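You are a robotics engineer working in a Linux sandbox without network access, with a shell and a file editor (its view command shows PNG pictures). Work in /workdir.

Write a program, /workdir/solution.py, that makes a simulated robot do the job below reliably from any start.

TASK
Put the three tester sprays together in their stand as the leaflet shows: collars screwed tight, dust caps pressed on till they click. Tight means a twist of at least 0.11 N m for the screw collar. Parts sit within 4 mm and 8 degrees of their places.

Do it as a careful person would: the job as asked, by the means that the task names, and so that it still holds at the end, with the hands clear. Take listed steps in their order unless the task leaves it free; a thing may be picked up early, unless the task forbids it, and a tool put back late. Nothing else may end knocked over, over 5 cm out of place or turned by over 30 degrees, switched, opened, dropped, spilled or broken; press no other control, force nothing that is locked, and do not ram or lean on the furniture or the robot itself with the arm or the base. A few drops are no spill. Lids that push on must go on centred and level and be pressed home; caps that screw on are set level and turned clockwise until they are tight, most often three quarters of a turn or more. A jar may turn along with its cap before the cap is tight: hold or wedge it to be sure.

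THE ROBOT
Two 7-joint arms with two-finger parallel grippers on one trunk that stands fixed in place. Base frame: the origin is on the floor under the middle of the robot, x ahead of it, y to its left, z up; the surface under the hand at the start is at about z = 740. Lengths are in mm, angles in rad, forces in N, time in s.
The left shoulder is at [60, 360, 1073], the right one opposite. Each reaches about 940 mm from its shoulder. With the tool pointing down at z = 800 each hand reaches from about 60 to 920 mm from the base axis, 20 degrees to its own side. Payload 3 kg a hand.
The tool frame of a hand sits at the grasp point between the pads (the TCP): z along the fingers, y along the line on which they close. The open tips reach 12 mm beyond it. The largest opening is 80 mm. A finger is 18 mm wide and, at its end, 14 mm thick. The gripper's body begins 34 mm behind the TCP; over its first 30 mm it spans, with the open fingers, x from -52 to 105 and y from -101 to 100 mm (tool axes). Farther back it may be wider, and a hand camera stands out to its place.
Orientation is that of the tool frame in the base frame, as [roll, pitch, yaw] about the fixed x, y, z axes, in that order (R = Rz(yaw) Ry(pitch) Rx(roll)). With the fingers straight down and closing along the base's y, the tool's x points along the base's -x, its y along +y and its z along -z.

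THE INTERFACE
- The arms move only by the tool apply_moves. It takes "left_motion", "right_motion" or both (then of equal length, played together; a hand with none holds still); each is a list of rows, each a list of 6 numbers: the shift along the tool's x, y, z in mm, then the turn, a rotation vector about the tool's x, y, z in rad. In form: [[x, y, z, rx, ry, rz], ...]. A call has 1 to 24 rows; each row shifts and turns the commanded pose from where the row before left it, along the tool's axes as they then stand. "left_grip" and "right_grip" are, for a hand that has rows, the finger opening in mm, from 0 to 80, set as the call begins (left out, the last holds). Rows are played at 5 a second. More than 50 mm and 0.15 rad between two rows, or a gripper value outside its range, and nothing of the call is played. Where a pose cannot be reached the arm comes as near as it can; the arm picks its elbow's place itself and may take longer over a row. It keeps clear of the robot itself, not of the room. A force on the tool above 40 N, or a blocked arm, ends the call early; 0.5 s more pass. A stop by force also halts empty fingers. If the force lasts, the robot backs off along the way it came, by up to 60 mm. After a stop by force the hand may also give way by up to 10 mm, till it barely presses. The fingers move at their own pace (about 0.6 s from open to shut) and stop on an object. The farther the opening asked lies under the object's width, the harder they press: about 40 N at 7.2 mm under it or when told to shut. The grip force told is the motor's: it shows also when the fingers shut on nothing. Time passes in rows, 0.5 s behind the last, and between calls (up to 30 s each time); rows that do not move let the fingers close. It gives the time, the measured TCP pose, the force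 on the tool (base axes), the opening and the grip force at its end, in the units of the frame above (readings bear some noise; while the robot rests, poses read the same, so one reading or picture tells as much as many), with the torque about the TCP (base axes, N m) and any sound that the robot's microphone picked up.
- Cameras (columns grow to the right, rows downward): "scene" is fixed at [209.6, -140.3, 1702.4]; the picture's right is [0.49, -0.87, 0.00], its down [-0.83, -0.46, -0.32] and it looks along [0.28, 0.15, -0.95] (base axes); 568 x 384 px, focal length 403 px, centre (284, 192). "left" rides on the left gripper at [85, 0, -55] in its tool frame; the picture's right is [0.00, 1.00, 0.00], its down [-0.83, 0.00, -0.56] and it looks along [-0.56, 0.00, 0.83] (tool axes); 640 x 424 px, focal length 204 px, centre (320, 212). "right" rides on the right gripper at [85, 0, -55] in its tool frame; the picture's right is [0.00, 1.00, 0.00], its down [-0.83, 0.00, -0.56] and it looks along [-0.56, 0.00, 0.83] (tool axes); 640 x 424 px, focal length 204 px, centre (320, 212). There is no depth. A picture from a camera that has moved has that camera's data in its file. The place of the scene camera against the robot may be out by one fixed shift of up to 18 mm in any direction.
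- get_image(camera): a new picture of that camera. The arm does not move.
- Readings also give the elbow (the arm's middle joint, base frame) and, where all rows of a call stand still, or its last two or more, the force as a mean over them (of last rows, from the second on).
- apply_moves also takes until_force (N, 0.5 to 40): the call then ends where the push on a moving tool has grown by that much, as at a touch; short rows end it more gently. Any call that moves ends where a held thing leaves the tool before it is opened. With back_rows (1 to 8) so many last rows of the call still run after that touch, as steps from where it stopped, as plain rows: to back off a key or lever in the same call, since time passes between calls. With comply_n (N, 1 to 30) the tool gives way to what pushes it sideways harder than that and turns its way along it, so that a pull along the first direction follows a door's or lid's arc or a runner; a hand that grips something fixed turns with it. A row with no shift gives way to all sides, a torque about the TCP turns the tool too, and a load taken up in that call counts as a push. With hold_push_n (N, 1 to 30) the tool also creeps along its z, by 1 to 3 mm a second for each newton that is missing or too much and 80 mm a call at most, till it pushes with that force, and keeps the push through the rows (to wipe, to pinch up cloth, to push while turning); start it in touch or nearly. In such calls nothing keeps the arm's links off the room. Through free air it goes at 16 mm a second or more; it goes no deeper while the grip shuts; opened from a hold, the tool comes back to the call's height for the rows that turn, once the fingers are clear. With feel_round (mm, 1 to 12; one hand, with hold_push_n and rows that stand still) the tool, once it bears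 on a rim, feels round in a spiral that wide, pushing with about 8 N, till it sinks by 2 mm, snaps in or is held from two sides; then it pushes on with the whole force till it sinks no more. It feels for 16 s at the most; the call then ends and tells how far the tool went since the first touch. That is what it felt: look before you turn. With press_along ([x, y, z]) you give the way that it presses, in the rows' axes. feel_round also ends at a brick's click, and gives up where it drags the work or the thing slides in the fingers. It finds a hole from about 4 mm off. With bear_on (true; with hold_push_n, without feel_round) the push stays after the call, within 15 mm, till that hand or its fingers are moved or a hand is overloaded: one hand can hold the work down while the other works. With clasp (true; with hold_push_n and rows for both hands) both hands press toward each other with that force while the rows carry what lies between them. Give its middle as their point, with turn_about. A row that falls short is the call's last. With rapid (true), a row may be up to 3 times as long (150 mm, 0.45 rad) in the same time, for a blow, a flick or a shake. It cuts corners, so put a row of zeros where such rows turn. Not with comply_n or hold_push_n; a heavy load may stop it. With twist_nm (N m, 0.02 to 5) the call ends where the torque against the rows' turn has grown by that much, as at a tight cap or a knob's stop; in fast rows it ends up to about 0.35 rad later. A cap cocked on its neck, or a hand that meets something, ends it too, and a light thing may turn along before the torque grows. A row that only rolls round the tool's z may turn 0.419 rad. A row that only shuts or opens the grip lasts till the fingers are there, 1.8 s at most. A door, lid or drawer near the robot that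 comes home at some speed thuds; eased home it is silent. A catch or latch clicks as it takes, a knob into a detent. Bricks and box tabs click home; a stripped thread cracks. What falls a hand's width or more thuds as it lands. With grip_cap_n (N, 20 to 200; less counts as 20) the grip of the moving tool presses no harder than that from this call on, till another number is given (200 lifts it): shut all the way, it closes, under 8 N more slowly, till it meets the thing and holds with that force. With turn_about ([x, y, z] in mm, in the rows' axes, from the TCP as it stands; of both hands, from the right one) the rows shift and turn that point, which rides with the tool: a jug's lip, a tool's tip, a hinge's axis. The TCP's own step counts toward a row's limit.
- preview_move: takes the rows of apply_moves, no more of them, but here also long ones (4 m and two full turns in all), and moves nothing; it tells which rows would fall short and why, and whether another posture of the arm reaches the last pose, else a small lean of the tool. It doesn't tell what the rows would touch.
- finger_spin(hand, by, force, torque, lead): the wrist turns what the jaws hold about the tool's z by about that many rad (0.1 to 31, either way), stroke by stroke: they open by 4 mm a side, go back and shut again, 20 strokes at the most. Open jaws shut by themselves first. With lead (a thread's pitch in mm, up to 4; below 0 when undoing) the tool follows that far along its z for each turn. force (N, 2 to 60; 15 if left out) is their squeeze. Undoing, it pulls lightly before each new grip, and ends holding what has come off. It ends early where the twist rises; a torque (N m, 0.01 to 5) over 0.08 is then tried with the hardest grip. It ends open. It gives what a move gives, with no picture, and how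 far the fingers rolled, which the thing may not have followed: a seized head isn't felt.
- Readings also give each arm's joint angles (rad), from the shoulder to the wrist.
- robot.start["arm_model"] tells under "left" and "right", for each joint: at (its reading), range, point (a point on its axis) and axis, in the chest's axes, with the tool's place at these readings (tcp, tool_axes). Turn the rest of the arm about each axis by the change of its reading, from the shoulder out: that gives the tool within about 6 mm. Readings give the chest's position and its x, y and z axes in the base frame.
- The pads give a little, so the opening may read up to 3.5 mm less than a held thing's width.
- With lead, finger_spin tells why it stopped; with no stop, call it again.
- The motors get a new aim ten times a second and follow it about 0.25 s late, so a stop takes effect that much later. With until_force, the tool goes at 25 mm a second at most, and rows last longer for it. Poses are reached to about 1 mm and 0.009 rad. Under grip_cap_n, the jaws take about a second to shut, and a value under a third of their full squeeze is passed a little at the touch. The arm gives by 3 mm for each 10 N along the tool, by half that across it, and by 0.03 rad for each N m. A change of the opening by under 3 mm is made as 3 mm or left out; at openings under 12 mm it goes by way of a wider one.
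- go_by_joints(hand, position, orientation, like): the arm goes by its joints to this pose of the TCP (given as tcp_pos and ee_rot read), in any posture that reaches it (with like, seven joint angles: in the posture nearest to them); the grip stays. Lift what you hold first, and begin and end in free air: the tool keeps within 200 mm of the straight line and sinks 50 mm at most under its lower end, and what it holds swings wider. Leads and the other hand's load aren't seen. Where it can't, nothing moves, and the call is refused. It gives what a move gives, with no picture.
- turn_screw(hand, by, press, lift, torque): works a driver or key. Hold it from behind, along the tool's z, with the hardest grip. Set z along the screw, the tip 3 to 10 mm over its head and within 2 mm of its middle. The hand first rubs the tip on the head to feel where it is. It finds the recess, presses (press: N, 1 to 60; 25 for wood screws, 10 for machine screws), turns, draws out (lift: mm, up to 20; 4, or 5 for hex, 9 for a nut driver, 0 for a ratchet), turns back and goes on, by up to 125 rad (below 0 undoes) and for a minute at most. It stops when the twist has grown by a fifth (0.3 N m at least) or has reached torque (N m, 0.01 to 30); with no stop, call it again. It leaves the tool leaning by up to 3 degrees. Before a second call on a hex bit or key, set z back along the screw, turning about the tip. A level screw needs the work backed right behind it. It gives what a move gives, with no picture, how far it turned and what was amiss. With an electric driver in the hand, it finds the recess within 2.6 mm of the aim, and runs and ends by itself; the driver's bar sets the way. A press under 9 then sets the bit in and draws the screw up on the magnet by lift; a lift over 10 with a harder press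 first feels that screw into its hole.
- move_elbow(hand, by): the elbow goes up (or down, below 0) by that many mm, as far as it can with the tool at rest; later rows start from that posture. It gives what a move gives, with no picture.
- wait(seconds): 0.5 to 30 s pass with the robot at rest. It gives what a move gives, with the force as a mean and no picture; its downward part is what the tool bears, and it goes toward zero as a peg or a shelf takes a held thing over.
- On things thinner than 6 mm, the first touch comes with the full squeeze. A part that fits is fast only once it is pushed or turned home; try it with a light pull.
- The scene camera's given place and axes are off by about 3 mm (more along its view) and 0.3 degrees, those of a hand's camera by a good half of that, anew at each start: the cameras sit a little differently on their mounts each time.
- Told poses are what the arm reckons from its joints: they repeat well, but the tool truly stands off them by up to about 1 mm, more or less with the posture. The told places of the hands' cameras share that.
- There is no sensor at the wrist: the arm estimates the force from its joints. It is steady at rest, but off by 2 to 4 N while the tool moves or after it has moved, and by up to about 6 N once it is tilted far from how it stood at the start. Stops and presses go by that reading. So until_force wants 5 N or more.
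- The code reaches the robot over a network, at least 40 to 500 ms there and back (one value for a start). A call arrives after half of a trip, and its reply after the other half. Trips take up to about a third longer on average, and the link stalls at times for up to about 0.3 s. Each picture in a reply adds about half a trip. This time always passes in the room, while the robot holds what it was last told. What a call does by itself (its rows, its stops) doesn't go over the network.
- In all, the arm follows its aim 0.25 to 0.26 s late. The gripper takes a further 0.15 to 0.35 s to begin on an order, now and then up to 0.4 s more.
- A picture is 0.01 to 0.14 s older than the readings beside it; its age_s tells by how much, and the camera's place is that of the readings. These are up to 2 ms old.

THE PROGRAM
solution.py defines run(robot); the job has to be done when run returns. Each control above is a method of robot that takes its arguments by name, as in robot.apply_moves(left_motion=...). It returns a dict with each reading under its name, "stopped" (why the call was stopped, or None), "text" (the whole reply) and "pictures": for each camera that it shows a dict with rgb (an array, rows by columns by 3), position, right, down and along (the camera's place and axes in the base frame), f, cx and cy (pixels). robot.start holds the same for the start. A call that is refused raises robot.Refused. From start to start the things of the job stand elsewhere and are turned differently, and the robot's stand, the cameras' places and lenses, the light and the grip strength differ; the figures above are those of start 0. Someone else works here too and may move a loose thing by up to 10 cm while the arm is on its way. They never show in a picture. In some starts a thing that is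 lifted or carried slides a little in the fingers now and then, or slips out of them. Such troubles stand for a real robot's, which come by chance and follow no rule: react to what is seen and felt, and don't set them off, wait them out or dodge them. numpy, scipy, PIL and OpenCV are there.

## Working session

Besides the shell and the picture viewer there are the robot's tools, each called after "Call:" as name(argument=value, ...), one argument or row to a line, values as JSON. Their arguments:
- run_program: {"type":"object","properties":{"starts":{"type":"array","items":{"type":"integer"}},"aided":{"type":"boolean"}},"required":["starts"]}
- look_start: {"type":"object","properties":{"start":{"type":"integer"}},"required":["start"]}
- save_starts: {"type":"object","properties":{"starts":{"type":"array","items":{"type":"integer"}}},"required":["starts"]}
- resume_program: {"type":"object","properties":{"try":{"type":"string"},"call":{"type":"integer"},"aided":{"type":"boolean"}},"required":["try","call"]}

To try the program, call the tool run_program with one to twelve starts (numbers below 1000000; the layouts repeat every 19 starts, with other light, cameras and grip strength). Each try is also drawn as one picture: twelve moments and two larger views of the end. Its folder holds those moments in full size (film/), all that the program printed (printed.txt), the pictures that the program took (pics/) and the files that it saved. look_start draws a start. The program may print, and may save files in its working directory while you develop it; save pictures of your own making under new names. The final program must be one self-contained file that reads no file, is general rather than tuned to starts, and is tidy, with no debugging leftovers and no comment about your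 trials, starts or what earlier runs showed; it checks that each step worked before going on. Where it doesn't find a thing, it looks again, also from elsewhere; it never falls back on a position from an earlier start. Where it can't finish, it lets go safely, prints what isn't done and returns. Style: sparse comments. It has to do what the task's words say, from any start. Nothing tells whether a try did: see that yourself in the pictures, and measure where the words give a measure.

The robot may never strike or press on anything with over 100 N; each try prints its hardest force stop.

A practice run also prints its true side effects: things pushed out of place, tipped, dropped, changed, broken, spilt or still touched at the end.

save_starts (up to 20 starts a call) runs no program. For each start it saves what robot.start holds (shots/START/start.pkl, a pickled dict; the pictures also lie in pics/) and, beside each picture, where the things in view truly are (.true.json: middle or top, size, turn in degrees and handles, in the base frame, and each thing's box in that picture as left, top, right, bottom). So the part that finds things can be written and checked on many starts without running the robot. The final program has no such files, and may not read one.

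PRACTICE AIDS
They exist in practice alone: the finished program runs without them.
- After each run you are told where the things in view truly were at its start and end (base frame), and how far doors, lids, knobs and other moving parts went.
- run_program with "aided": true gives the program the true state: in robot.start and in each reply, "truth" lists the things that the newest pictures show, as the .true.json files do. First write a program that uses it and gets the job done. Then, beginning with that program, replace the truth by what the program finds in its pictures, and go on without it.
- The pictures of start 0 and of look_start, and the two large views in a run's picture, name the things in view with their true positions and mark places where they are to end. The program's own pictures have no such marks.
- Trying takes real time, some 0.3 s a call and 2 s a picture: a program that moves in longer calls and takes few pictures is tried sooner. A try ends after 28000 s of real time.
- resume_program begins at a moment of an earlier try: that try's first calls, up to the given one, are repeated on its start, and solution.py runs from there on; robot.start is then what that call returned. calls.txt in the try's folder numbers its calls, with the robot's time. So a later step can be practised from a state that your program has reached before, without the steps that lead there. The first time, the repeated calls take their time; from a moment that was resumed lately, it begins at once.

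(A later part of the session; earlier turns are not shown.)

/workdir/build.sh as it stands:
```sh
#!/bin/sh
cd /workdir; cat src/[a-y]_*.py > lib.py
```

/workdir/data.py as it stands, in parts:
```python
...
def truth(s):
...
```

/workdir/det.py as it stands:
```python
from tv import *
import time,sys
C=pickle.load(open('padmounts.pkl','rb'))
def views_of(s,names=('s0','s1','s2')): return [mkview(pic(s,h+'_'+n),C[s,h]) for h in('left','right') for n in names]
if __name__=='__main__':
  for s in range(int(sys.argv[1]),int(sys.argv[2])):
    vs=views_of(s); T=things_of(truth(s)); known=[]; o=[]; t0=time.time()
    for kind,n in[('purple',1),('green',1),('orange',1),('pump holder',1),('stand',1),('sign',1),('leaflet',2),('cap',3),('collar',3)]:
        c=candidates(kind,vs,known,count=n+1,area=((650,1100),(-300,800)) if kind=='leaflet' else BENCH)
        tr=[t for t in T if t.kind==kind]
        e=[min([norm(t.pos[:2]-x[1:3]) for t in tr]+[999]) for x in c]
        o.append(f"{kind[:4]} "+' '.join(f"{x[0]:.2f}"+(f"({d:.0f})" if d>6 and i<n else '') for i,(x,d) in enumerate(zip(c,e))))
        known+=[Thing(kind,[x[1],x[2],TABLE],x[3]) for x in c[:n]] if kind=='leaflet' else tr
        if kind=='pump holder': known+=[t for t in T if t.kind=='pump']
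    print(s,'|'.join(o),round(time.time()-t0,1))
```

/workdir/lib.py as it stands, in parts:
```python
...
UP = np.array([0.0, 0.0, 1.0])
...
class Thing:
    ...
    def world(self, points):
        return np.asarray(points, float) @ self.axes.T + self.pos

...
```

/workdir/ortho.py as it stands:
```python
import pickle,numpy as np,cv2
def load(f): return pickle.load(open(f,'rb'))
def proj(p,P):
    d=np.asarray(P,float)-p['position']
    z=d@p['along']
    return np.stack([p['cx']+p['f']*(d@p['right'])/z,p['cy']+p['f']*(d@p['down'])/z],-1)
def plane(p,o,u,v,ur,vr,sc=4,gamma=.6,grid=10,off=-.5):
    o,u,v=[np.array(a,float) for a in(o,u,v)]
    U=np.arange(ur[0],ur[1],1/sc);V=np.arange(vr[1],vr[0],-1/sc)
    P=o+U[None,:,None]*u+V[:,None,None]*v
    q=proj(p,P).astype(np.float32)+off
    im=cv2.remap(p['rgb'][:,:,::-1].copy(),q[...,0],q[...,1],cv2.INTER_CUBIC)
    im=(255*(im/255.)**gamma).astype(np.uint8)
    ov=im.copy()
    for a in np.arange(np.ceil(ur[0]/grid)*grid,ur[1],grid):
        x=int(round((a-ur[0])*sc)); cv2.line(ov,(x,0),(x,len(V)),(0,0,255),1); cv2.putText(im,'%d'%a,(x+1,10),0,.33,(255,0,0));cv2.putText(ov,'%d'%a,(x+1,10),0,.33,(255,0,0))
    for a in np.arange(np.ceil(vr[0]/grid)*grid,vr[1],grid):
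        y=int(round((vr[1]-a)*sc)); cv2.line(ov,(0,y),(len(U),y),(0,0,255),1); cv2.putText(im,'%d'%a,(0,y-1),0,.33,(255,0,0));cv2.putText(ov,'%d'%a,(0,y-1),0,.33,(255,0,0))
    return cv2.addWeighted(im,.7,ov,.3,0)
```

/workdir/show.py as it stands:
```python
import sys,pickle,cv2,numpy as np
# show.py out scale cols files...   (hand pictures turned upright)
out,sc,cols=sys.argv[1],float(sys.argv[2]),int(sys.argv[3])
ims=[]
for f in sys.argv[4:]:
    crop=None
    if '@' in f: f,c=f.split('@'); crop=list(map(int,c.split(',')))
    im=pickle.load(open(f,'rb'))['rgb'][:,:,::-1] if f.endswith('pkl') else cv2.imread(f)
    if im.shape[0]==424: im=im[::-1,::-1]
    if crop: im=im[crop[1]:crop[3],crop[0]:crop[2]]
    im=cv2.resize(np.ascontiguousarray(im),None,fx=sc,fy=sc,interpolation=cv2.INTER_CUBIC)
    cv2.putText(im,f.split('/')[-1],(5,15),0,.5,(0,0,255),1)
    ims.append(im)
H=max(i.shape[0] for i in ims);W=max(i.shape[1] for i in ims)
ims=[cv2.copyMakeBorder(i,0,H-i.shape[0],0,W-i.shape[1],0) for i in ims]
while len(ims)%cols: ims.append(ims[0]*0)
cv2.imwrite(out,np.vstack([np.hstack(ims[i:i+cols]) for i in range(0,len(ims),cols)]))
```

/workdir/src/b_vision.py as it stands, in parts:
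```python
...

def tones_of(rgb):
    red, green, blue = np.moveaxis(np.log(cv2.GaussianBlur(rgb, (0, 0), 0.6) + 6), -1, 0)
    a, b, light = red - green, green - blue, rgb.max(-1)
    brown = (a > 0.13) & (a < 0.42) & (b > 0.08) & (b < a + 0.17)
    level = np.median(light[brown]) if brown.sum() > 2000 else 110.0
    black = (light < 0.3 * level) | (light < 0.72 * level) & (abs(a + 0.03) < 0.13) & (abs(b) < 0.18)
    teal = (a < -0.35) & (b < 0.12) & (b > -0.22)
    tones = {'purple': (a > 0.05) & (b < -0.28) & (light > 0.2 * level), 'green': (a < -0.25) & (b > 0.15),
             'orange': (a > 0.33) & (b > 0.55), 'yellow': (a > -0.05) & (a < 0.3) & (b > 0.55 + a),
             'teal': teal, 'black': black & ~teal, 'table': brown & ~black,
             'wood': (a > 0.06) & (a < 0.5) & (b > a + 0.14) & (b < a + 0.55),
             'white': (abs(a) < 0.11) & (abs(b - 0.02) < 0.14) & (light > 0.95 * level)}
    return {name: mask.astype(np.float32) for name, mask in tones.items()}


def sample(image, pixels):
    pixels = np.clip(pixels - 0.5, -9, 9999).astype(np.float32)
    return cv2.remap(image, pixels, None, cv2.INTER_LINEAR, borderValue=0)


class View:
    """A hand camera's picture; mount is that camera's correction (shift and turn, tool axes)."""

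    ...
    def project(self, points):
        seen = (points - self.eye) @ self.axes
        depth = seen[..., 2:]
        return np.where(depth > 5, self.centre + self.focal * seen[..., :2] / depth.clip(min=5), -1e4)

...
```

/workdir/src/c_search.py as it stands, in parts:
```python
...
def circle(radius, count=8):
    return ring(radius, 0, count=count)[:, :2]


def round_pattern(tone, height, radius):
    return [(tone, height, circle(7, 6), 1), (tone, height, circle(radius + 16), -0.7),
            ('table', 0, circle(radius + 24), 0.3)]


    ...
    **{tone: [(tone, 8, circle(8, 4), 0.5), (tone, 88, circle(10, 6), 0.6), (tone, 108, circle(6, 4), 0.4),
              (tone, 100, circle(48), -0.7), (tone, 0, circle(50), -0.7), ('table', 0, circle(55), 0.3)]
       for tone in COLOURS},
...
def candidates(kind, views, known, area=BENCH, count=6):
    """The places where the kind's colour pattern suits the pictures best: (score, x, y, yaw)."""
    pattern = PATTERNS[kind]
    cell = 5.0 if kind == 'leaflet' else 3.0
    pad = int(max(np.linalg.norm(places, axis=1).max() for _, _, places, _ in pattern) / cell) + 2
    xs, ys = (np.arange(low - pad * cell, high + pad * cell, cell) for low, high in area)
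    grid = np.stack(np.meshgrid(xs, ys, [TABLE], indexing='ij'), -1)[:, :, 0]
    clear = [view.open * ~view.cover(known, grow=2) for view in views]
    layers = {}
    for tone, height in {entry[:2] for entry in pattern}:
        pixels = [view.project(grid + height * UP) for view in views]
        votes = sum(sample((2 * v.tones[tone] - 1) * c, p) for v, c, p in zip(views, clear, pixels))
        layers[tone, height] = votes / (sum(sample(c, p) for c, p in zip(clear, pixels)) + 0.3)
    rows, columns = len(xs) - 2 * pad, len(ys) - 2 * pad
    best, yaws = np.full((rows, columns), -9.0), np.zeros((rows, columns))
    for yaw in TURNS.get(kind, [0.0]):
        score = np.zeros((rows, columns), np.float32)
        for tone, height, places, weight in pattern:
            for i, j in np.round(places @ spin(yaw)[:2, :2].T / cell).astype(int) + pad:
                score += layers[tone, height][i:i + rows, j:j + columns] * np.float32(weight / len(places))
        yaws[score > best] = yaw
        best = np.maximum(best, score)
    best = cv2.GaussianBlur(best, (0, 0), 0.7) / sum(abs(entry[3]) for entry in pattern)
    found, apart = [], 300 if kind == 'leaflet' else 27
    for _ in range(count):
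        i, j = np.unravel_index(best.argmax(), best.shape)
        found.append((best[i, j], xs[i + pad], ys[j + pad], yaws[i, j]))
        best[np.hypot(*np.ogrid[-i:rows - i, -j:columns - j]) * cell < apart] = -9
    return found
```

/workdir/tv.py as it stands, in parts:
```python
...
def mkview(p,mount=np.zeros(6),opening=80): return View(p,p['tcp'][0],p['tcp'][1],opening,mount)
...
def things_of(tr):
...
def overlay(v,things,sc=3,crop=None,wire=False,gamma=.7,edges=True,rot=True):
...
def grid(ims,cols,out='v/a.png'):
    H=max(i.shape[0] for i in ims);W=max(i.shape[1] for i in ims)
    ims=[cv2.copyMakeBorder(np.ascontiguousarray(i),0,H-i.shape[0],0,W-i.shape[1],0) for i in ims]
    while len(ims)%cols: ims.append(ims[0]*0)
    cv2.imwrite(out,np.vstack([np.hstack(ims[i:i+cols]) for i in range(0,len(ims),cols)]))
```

View /workdir/v/a.png

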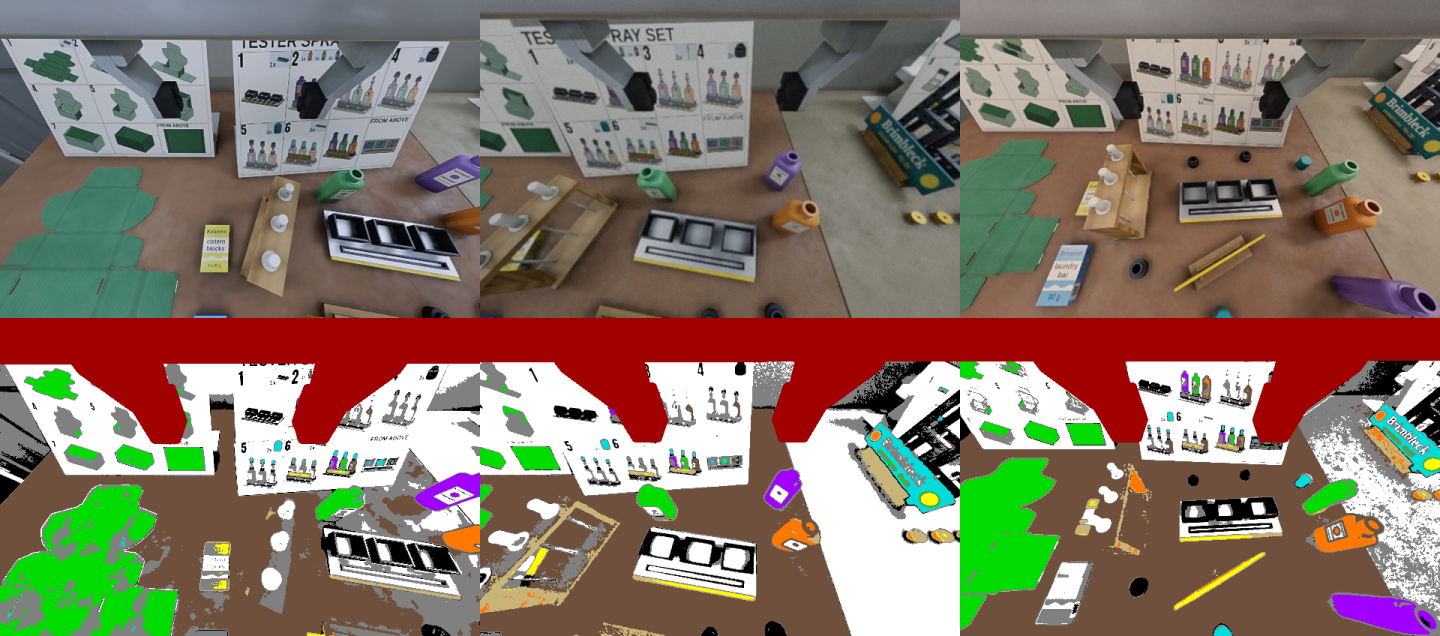

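```bash
cd /workdir; export OMP_NUM_THREADS=1; python - <<'E'
s=open('src/b_vision.py').read()
a=s.index('def tones_of'); b=s.index('def sample')
s=s[:a]+'''def tones_of(rgb):
    """Colour masks, after a white balance on the grey palm at the picture's foot and then on the table."""
    red, green, blue = np.moveaxis(np.log(cv2.GaussianBlur(rgb, (0, 0), 0.6) + 6), -1, 0)
    a, b, light = red - green, green - blue, rgb.max(-1)
    a -= np.median(a[-15:]) + 0.02
    b -= np.median(b[-15:])
    brown, level = (abs(a - 0.25) < 0.1) & (abs(b - a) < 0.1), 110.0
    if brown.sum() > 8000:
        a -= np.median(a[brown]) - 0.24
        b -= np.median(b[brown]) - 0.25
        level = np.median(light[brown])
    teal = (a < -0.33) & (abs(b + 0.05) < 0.17)
    black = ((light < 0.3 * level) | (light < 0.75 * level) & (abs(a + 0.02) < 0.13) & (abs(b) < 0.16)) & ~teal
    tones = {'purple': (a > 0.05) & (b < -0.25) & (light > 0.2 * level), 'green': (a < -0.22) & (b > 0.15),
             'orange': (a > 0.31) & (b > 0.5), 'yellow': (a > -0.05) & (a < 0.3) & (b > 0.4 + a),
             'teal': teal, 'black': black, 'table': (a > 0.11) & (a < 0.42) & (abs(b - a) < 0.11) & ~black,
             'wood': (a > 0.08) & (a < 0.5) & (b > a + 0.1) & (b < a + 0.5),
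             'white': (abs(a + 0.01) < 0.09) & (abs(b - 0.01) < 0.13) & (light > 0.85 * level)}
    return {name: mask.astype(np.float32) for name, mask in tones.items()}


'''+s[b:]
open('src/b_vision.py','w').write(s)
s=open('src/c_search.py').read()
a=s.index("    layers = {}"); b=s.index("    rows, columns")
s=s[:a]+'''    layers = []
    for tone, height, places, weight in pattern:
        pixels = [view.project(grid + height * UP) for view in views]
        votes = sum(sample((2 * v.tones[tone] - 1 if weight > 0 else v.tones[tone]) * c, p)
                    for v, c, p in zip(views, clear, pixels))
        seen = sum(sample(c, p) for c, p in zip(clear, pixels))
        layers.append((places, votes / (seen + 0.3) * np.float32(weight / len(places))))
'''+s[b:]
s=s.replace("for tone, height, places, weight in pattern:\n            for i, j","for places, layer in layers:\n            for i, j").replace("layers[tone, height][i:i + rows, j:j + columns] * np.float32(weight / len(places))","layer[i:i + rows, j:j + columns]").replace("sum(abs(entry[3]) for entry in pattern)","sum(max(entry[3], 0) for entry in pattern)")
s=s.replace("circle(radius + 16), -0.7)","circle(radius + 16), -1.5)").replace("(tone, 100, circle(48), -0.7), (tone, 0, circle(50), -0.7)","(tone, 100, circle(48), -1), (tone, 0, circle(50), -1.3)")
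open('src/c_search.py','w').write(s)
E
./build.sh; python det.py 0 10 > /tmp/a & python det.py 10 19 >/tmp/b; wait; cat /tmp/a /tmp/b | sed 's/([0-9]\{1,2\})//g;s/(999)//g'
```

```text
0 purp 0.60 0.42|gree 0.50 0.32|oran 0.66 0.26|pump 0.76 0.42|stan 0.57 0.26|sign 0.69 0.17|leaf 0.87 0.85(513) 0.13|cap 0.94 0.92 0.90 0.21|coll 0.89 0.89 0.87 0.45 1.7
1 purp 0.71 0.33|gree 0.69 0.48|oran 0.47 0.17|pump 0.72 0.37|stan 0.63 0.35|sign 0.52 0.10|leaf 0.87 0.81 0.02|cap 0.92 0.89 0.76 0.21|coll 0.87 0.87 0.83 0.22 1.5
2 purp 0.65 0.03|gree 0.60 0.29|oran 0.54 0.14|pump 0.69 0.41|stan 0.54 0.21|sign 0.61 0.16|leaf 0.89(601) 0.79 0.33|cap 0.85 0.85 0.83 0.20|coll 0.94 0.90 0.89 0.32 1.6
3 purp 0.68 0.21|gree 0.74 0.31|oran 0.67 0.14|pump 0.66 0.29|stan 0.63 0.31|sign 0.69 0.14|leaf 0.85 0.85 0.07|cap 0.87 0.80 0.80 0.21|coll 0.95 0.90 0.70 0.22 1.6
4 purp 0.64 0.07|gree 0.71 0.15|oran 0.69 0.12|pump 0.76 0.44|stan 0.56 0.22|sign 0.69 0.25|leaf 0.89 0.86 0.14|cap 0.78 0.75 0.65 0.19|coll 0.95 0.91 0.69 0.21 1.6
5 purp 0.71 0.33|gree 0.60 0.23|oran 0.49 0.15|pump 0.76 0.35|stan 0.55 0.27|sign 0.61 0.21|leaf 0.85(530) 0.83 0.02|cap 0.93 0.88 0.82 0.21|coll 0.91 0.91 0.85 0.33 1.6
6 purp 0.52 0.38|gree 0.67 0.19|oran 0.41 0.25|pump 0.76 0.40|stan 0.59 0.32|sign 0.61 0.29|leaf 0.86(595) 0.84 0.14|cap 0.85 0.83 0.79 0.21|coll 0.92 0.91 0.89 0.27 1.6
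7 purp 0.73 0.59|gree 0.73 0.43|oran 0.66 0.23|pump 0.76 0.49|stan 0.62 0.36|sign 0.63 0.24|leaf 0.86 0.85 0.08|cap 0.93 0.83 0.77 0.41|coll 0.94 0.89 0.81 0.22 1.6
8 purp 0.61 0.12|gree 0.64 0.13|oran 0.66 0.11|pump 0.68 0.39|stan 0.60 0.24|sign 0.69 0.19|leaf 0.88(501) 0.80 0.01|cap 0.84 0.80 0.70 0.27|coll 0.95 0.93 0.89 0.21 1.6
9 purp 0.73 0.35|gree 0.72 0.33|oran 0.66 0.36|pump 0.68 0.44|stan 0.62 0.23|sign 0.64 0.17|leaf 0.87 0.78 0.08|cap 0.86 0.83 0.82 0.21|coll 0.94 0.94 0.89 0.22 1.5
10 purp 0.74 0.20|gree 0.61 0.48|oran 0.36 0.26|pump 0.76 0.45|stan 0.56 0.15|sign 0.58 0.20|leaf 0.84(488) 0.83 0.01|cap 0.86 0.85 0.81 0.21|coll 0.89 0.85 0.83 0.22 1.7
11 purp 0.60 0.34|gree 0.77 0.56|oran 0.64 0.19|pump 0.66 0.33|stan 0.51 0.28|sign 0.68 0.17|leaf 0.85 0.80 0.02|cap 0.93 0.90 0.80 0.21|coll 0.95 0.94 0.84 0.22 1.6
12 purp 0.75 0.08|gree 0.52 0.21|oran 0.65 0.13|pump 0.79 0.52|stan 0.46 0.24|sign 0.69 0.18|leaf 0.87(491) 0.83 0.05|cap 0.91 0.91 0.77 0.21|coll 0.85 0.85 0.79 0.21 1.6
13 purp 0.60 0.43|gree 0.66 0.24|oran 0.66 0.14|pump 0.80 0.37|stan 0.59 0.28|sign 0.58 0.15|leaf 0.87(540) 0.83 0.04|cap 0.83 0.80 0.80 0.42|coll 0.94 0.91 0.80 0.22 1.6
14 purp 0.54 0.23|gree 0.69 0.26|oran 0.62 0.23|pump 0.73 0.38|stan 0.62 0.34|sign 0.65 0.20|leaf 0.89 0.85 0.05|cap 0.83 0.78 0.77 0.21|coll 0.94 0.92 0.82 0.21 1.6
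15 purp 0.71 0.35|gree 0.76 0.24|oran 0.55 0.31|pump 0.81 0.45|stan 0.50 0.19|sign 0.64 0.20|leaf 0.87(526) 0.82 -0.00|cap 0.93 0.81 0.76 0.21|coll 0.89 0.87 0.77 0.42 1.6
16 purp 0.68 0.46|gree 0.41 0.18|oran 0.54 0.11|pump 0.74 0.32|stan 0.64 0.22|sign 0.71 0.20|leaf 0.86 0.85 -0.04|cap 0.90 0.80 0.78 0.21|coll 0.94 0.94 0.89 0.22 1.6
17 purp 0.62 0.09|gree 0.75 0.18|oran 0.35 0.15|pump 0.74 0.39|stan 0.62 0.39|sign 0.61 0.15|leaf 0.87 0.87 0.10|cap 0.92 0.85 0.66 0.21|coll 0.93 0.92 0.90 0.22 1.6
18 purp 0.61 0.15|gree 0.65 0.41|oran 0.55 0.18|pump 0.82 0.41|stan 0.59 0.24|sign 0.67 0.22|leaf 0.88(593) 0.83 0.12|cap 0.90 0.89 0.84 0.21|coll 0.92 0.90 0.89 0.21 1.6
```

```bash
cd /workdir; export OMP_NUM_THREADS=1; python - <<'E'
from det import *
ims=[]
for s,n in[(15,'right_s1'),(12,'left_c2'),(5,'right_c1'),(6,'left_s2')]:
    v=mkview(pic(s,n),C[s,n.split('_')[0]]); T=[t for t in things_of(truth(s)) if 'holder' in t.kind]
    im=overlay(v,T,1.1,rot=False)
    L=[t for t in things_of(truth(s)) if t.kind=='leaflet'][0]
    for lean,col in((60,(0,0,255)),(80,(0,255,0)),(100,(255,0,0))):
        for x in(-210,210):
            q=v.project(L.world([(x,lean*k,265*k) for k in np.linspace(0,1,25)]))*1.1
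            for p in q: cv2.circle(im,tuple(np.round(p).astype(int)),1,col,-1)
    ims.append(im[::-1,::-1])
grid(ims,2)
E
```

```text
(no output)
```

View /workdir/v/a.png

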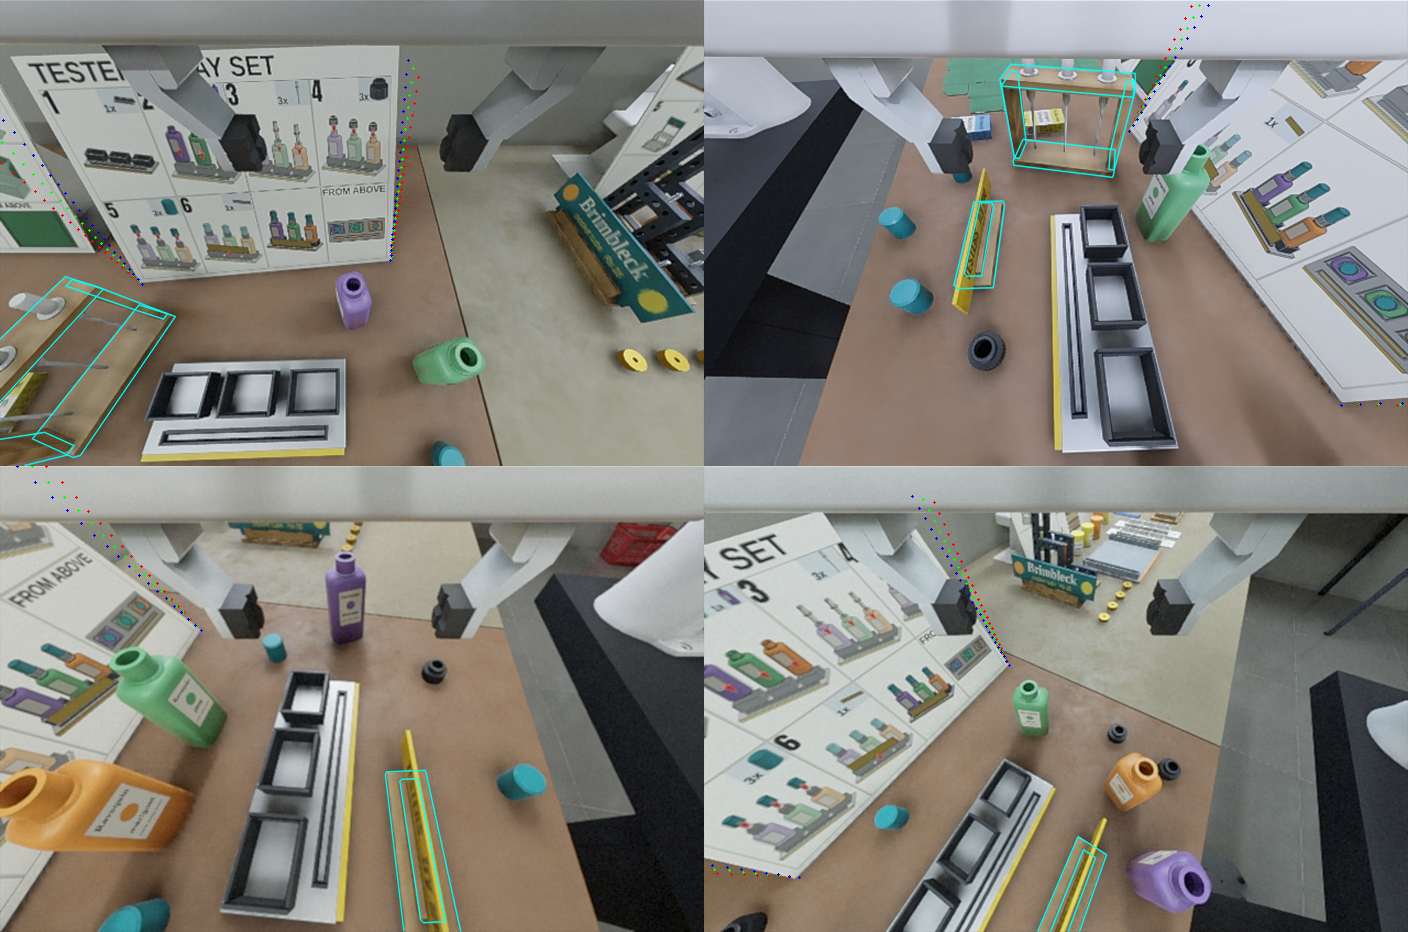

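```bash
cd /workdir; export OMP_NUM_THREADS=1; python - <<'E'
from tv import *
for i in range(5):
    p=pickle.load(open(f'runs/005_start0/h{i}.pkl','rb')); print(i,np.round(p['position']),np.round(p['along'],2))
d=pickle.load(open('shots/0/start.pkl','rb'))
print(d['arm_model']['right'])
print([k for k in d])
E
sed -n '/^def run/,$p' runs/005_start0/solution.py | head -20; python show.py v/a.png 0.75 3 runs/005_start0/h{0,1,2,3,4}.pkl
```

```text
0 [ 520.  128. 1094.] [-0.   -0.99 -0.1 ]
1 [ 520.  129. 1094.] [ 0.   -0.99 -0.1 ]
2 [ 520.  129. 1094.] [ 0.   -0.99 -0.1 ]
3 [ 520.  129. 1094.] [ 0.   -0.99 -0.1 ]
4 [ 520.  129. 1094.] [ 0.   -0.99 -0.1 ]
{'at': [0.17523, -0.19024, 0.08919, 2.26247, 0.01955, 1.06936, 0.25395], 'range': [[-2.86234, 2.86234], [-1.72788, 1.72788], [-2.86234, 2.86234], [0.10472, 3.03687], [-2.86234, 2.86234], [-0.57596, 3.12414], [-3.64774, 2.07694]], 'point': [[60.0, -360.0, 0.0], [60.0, -360.0, 0.0], [1.2, -370.4, 310.3], [79.3, -349.1, 325.8], [443.2, -253.2, 213.3], [443.2, -253.2, 213.3], [528.3, -231.1, 106.3]], 'axis': [[0.0, 0.0, 1.0], [-0.1743, 0.9847, 0.0], [-0.1862, -0.033, 0.982], [-0.2598, 0.9655, -0.0169], [0.8485, 0.2199, -0.4813], [-0.2507, 0.9681, 0.0003], [-0.0008, 0.0001, -1.0]], 'slides': [False, False, False, False, False, False, False], 'tcp': [528.2, -231.1, 6.3], 'tool_axes': [[-1.0, 0.0005, 0.0008], [0.0005, 1.0, 0.0001], [-0.0008, 0.0001, -1.0]]}
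['stopped', 'text', 'time', 'left_tcp_pos', 'left_ee_rot', 'left_contact_force', 'left_moment', 'left_opening', 'left_finger_force', 'left_joint angles', 'left_elbow', 'right_tcp_pos', 'right_ee_rot', 'right_contact_force', 'right_moment', 'right_opening', 'right_finger_force', 'right_joint angles', 'right_elbow', 'chest position', 'chest axes', 'pictures', 'arm_model']
def run(robot):
    x=X(robot)
    x.go('right',[520,-200,1000],ori(0,0))
    def look(name,t,d,yaw,pitch):
        p,R=x.cam('left',t,d,yaw,pitch)
        x.go('left',p,R); x.shot('left',name)
    look('h0',[520,-200,1060],330,-90,50)
    x.go('right',[520,-200,1000],ori(90,0)); x.shot('left','h1')
    x.go('right',[520,-200,1000],ori(0,0));x.go('right',[520,-200,1000],ori(-90,0)); x.shot('left','h2')
    x.go('right',[520,-200,1000],ori(0,0)); 
    x.go('right',[520,-100,1000],ori(0,0)); x.shot('left','h3')
    x.go('right',[520,-100,1100],ori(0,0)); x.shot('left','h4')
    x.go('right',[450,-450,1100],ori(0,0));
    x.go('left',[631,16,1000],ori(-90,0))
    for i,(p,yaw) in enumerate([([631,16,830],-93),([631,-56,830],-93),([631,-100,830],-93),([631,16,830],-183),([600,16,830],-183),([570,16,830],-183),([700,16,830],-3),([660,16,830],-3)]):
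        if yaw!=-93 and i in(3,6): x.go('left',[631,16,1000]); x.go('left',[631,16,1000],ori(-93,0)); x.go('left',[631,16,1000],ori(yaw,0))
        x.go('left',p,ori(yaw,0)); x.shot('left','s%d'%i)
    x.go('left',[631,16,1000])
```

View /workdir/v/a.png

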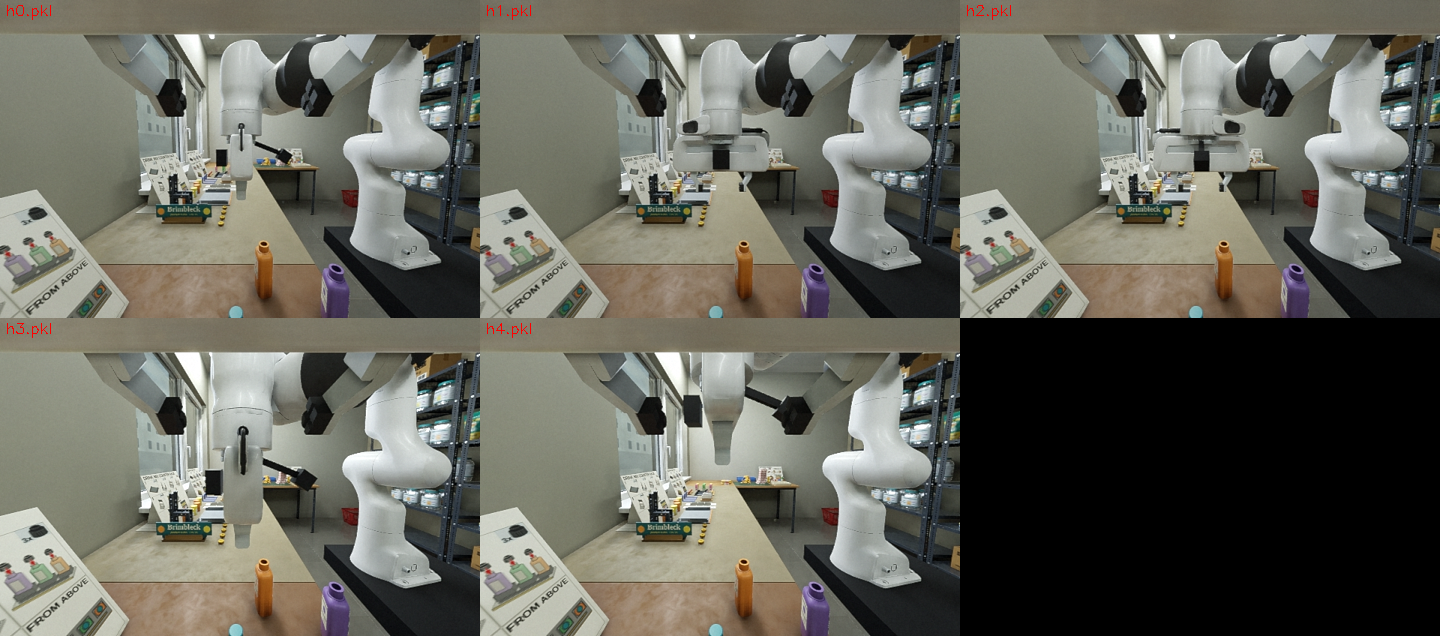

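```bash
cd /workdir; export OMP_NUM_THREADS=1; python - <<'E'
from det import *
d=pickle.load(open('shots/0/start.pkl','rb')); m=d['arm_model']['left']; print(m['range'][6],m['axis'][6],m['axis'][5],m['at'][6],m['point'][1])
v=mkview(pic(1,'right_c2'),C[1,'right'])
from ortho import plane
p=dict(rgb=v.rgb.astype(np.uint8),position=v.eye,right=v.axes[:,0],down=v.axes[:,1],along=v.axes[:,2],f=204,cx=320,cy=212)
A=v.hand.axes
ims=[plane(p,v.hand.world([x,-40,0]),-A[:,1],-A[:,2],(-5,35),(-16,38),sc=10,gamma=.8,grid=5) for x in(9,10.5)]
v=mkview(pic(3,'right_c1'),C[3,'right']);p=dict(rgb=v.rgb.astype(np.uint8),position=v.eye,right=v.axes[:,0],down=v.axes[:,1],along=v.axes[:,2],f=204,cx=320,cy=212);A=v.hand.axes
ims+=[plane(p,v.hand.world([9,40,0]),A[:,1],-A[:,2],(-5,35),(-16,38),sc=10,gamma=.8,grid=5)]
grid(ims,3)
E
```

```text
[-3.64774, 2.07694] [-0.0006, 0.0, 1.0] [0.2639, 0.9645, 0.0001] 0.26634 [60.0, 360.0, 0.0]
```

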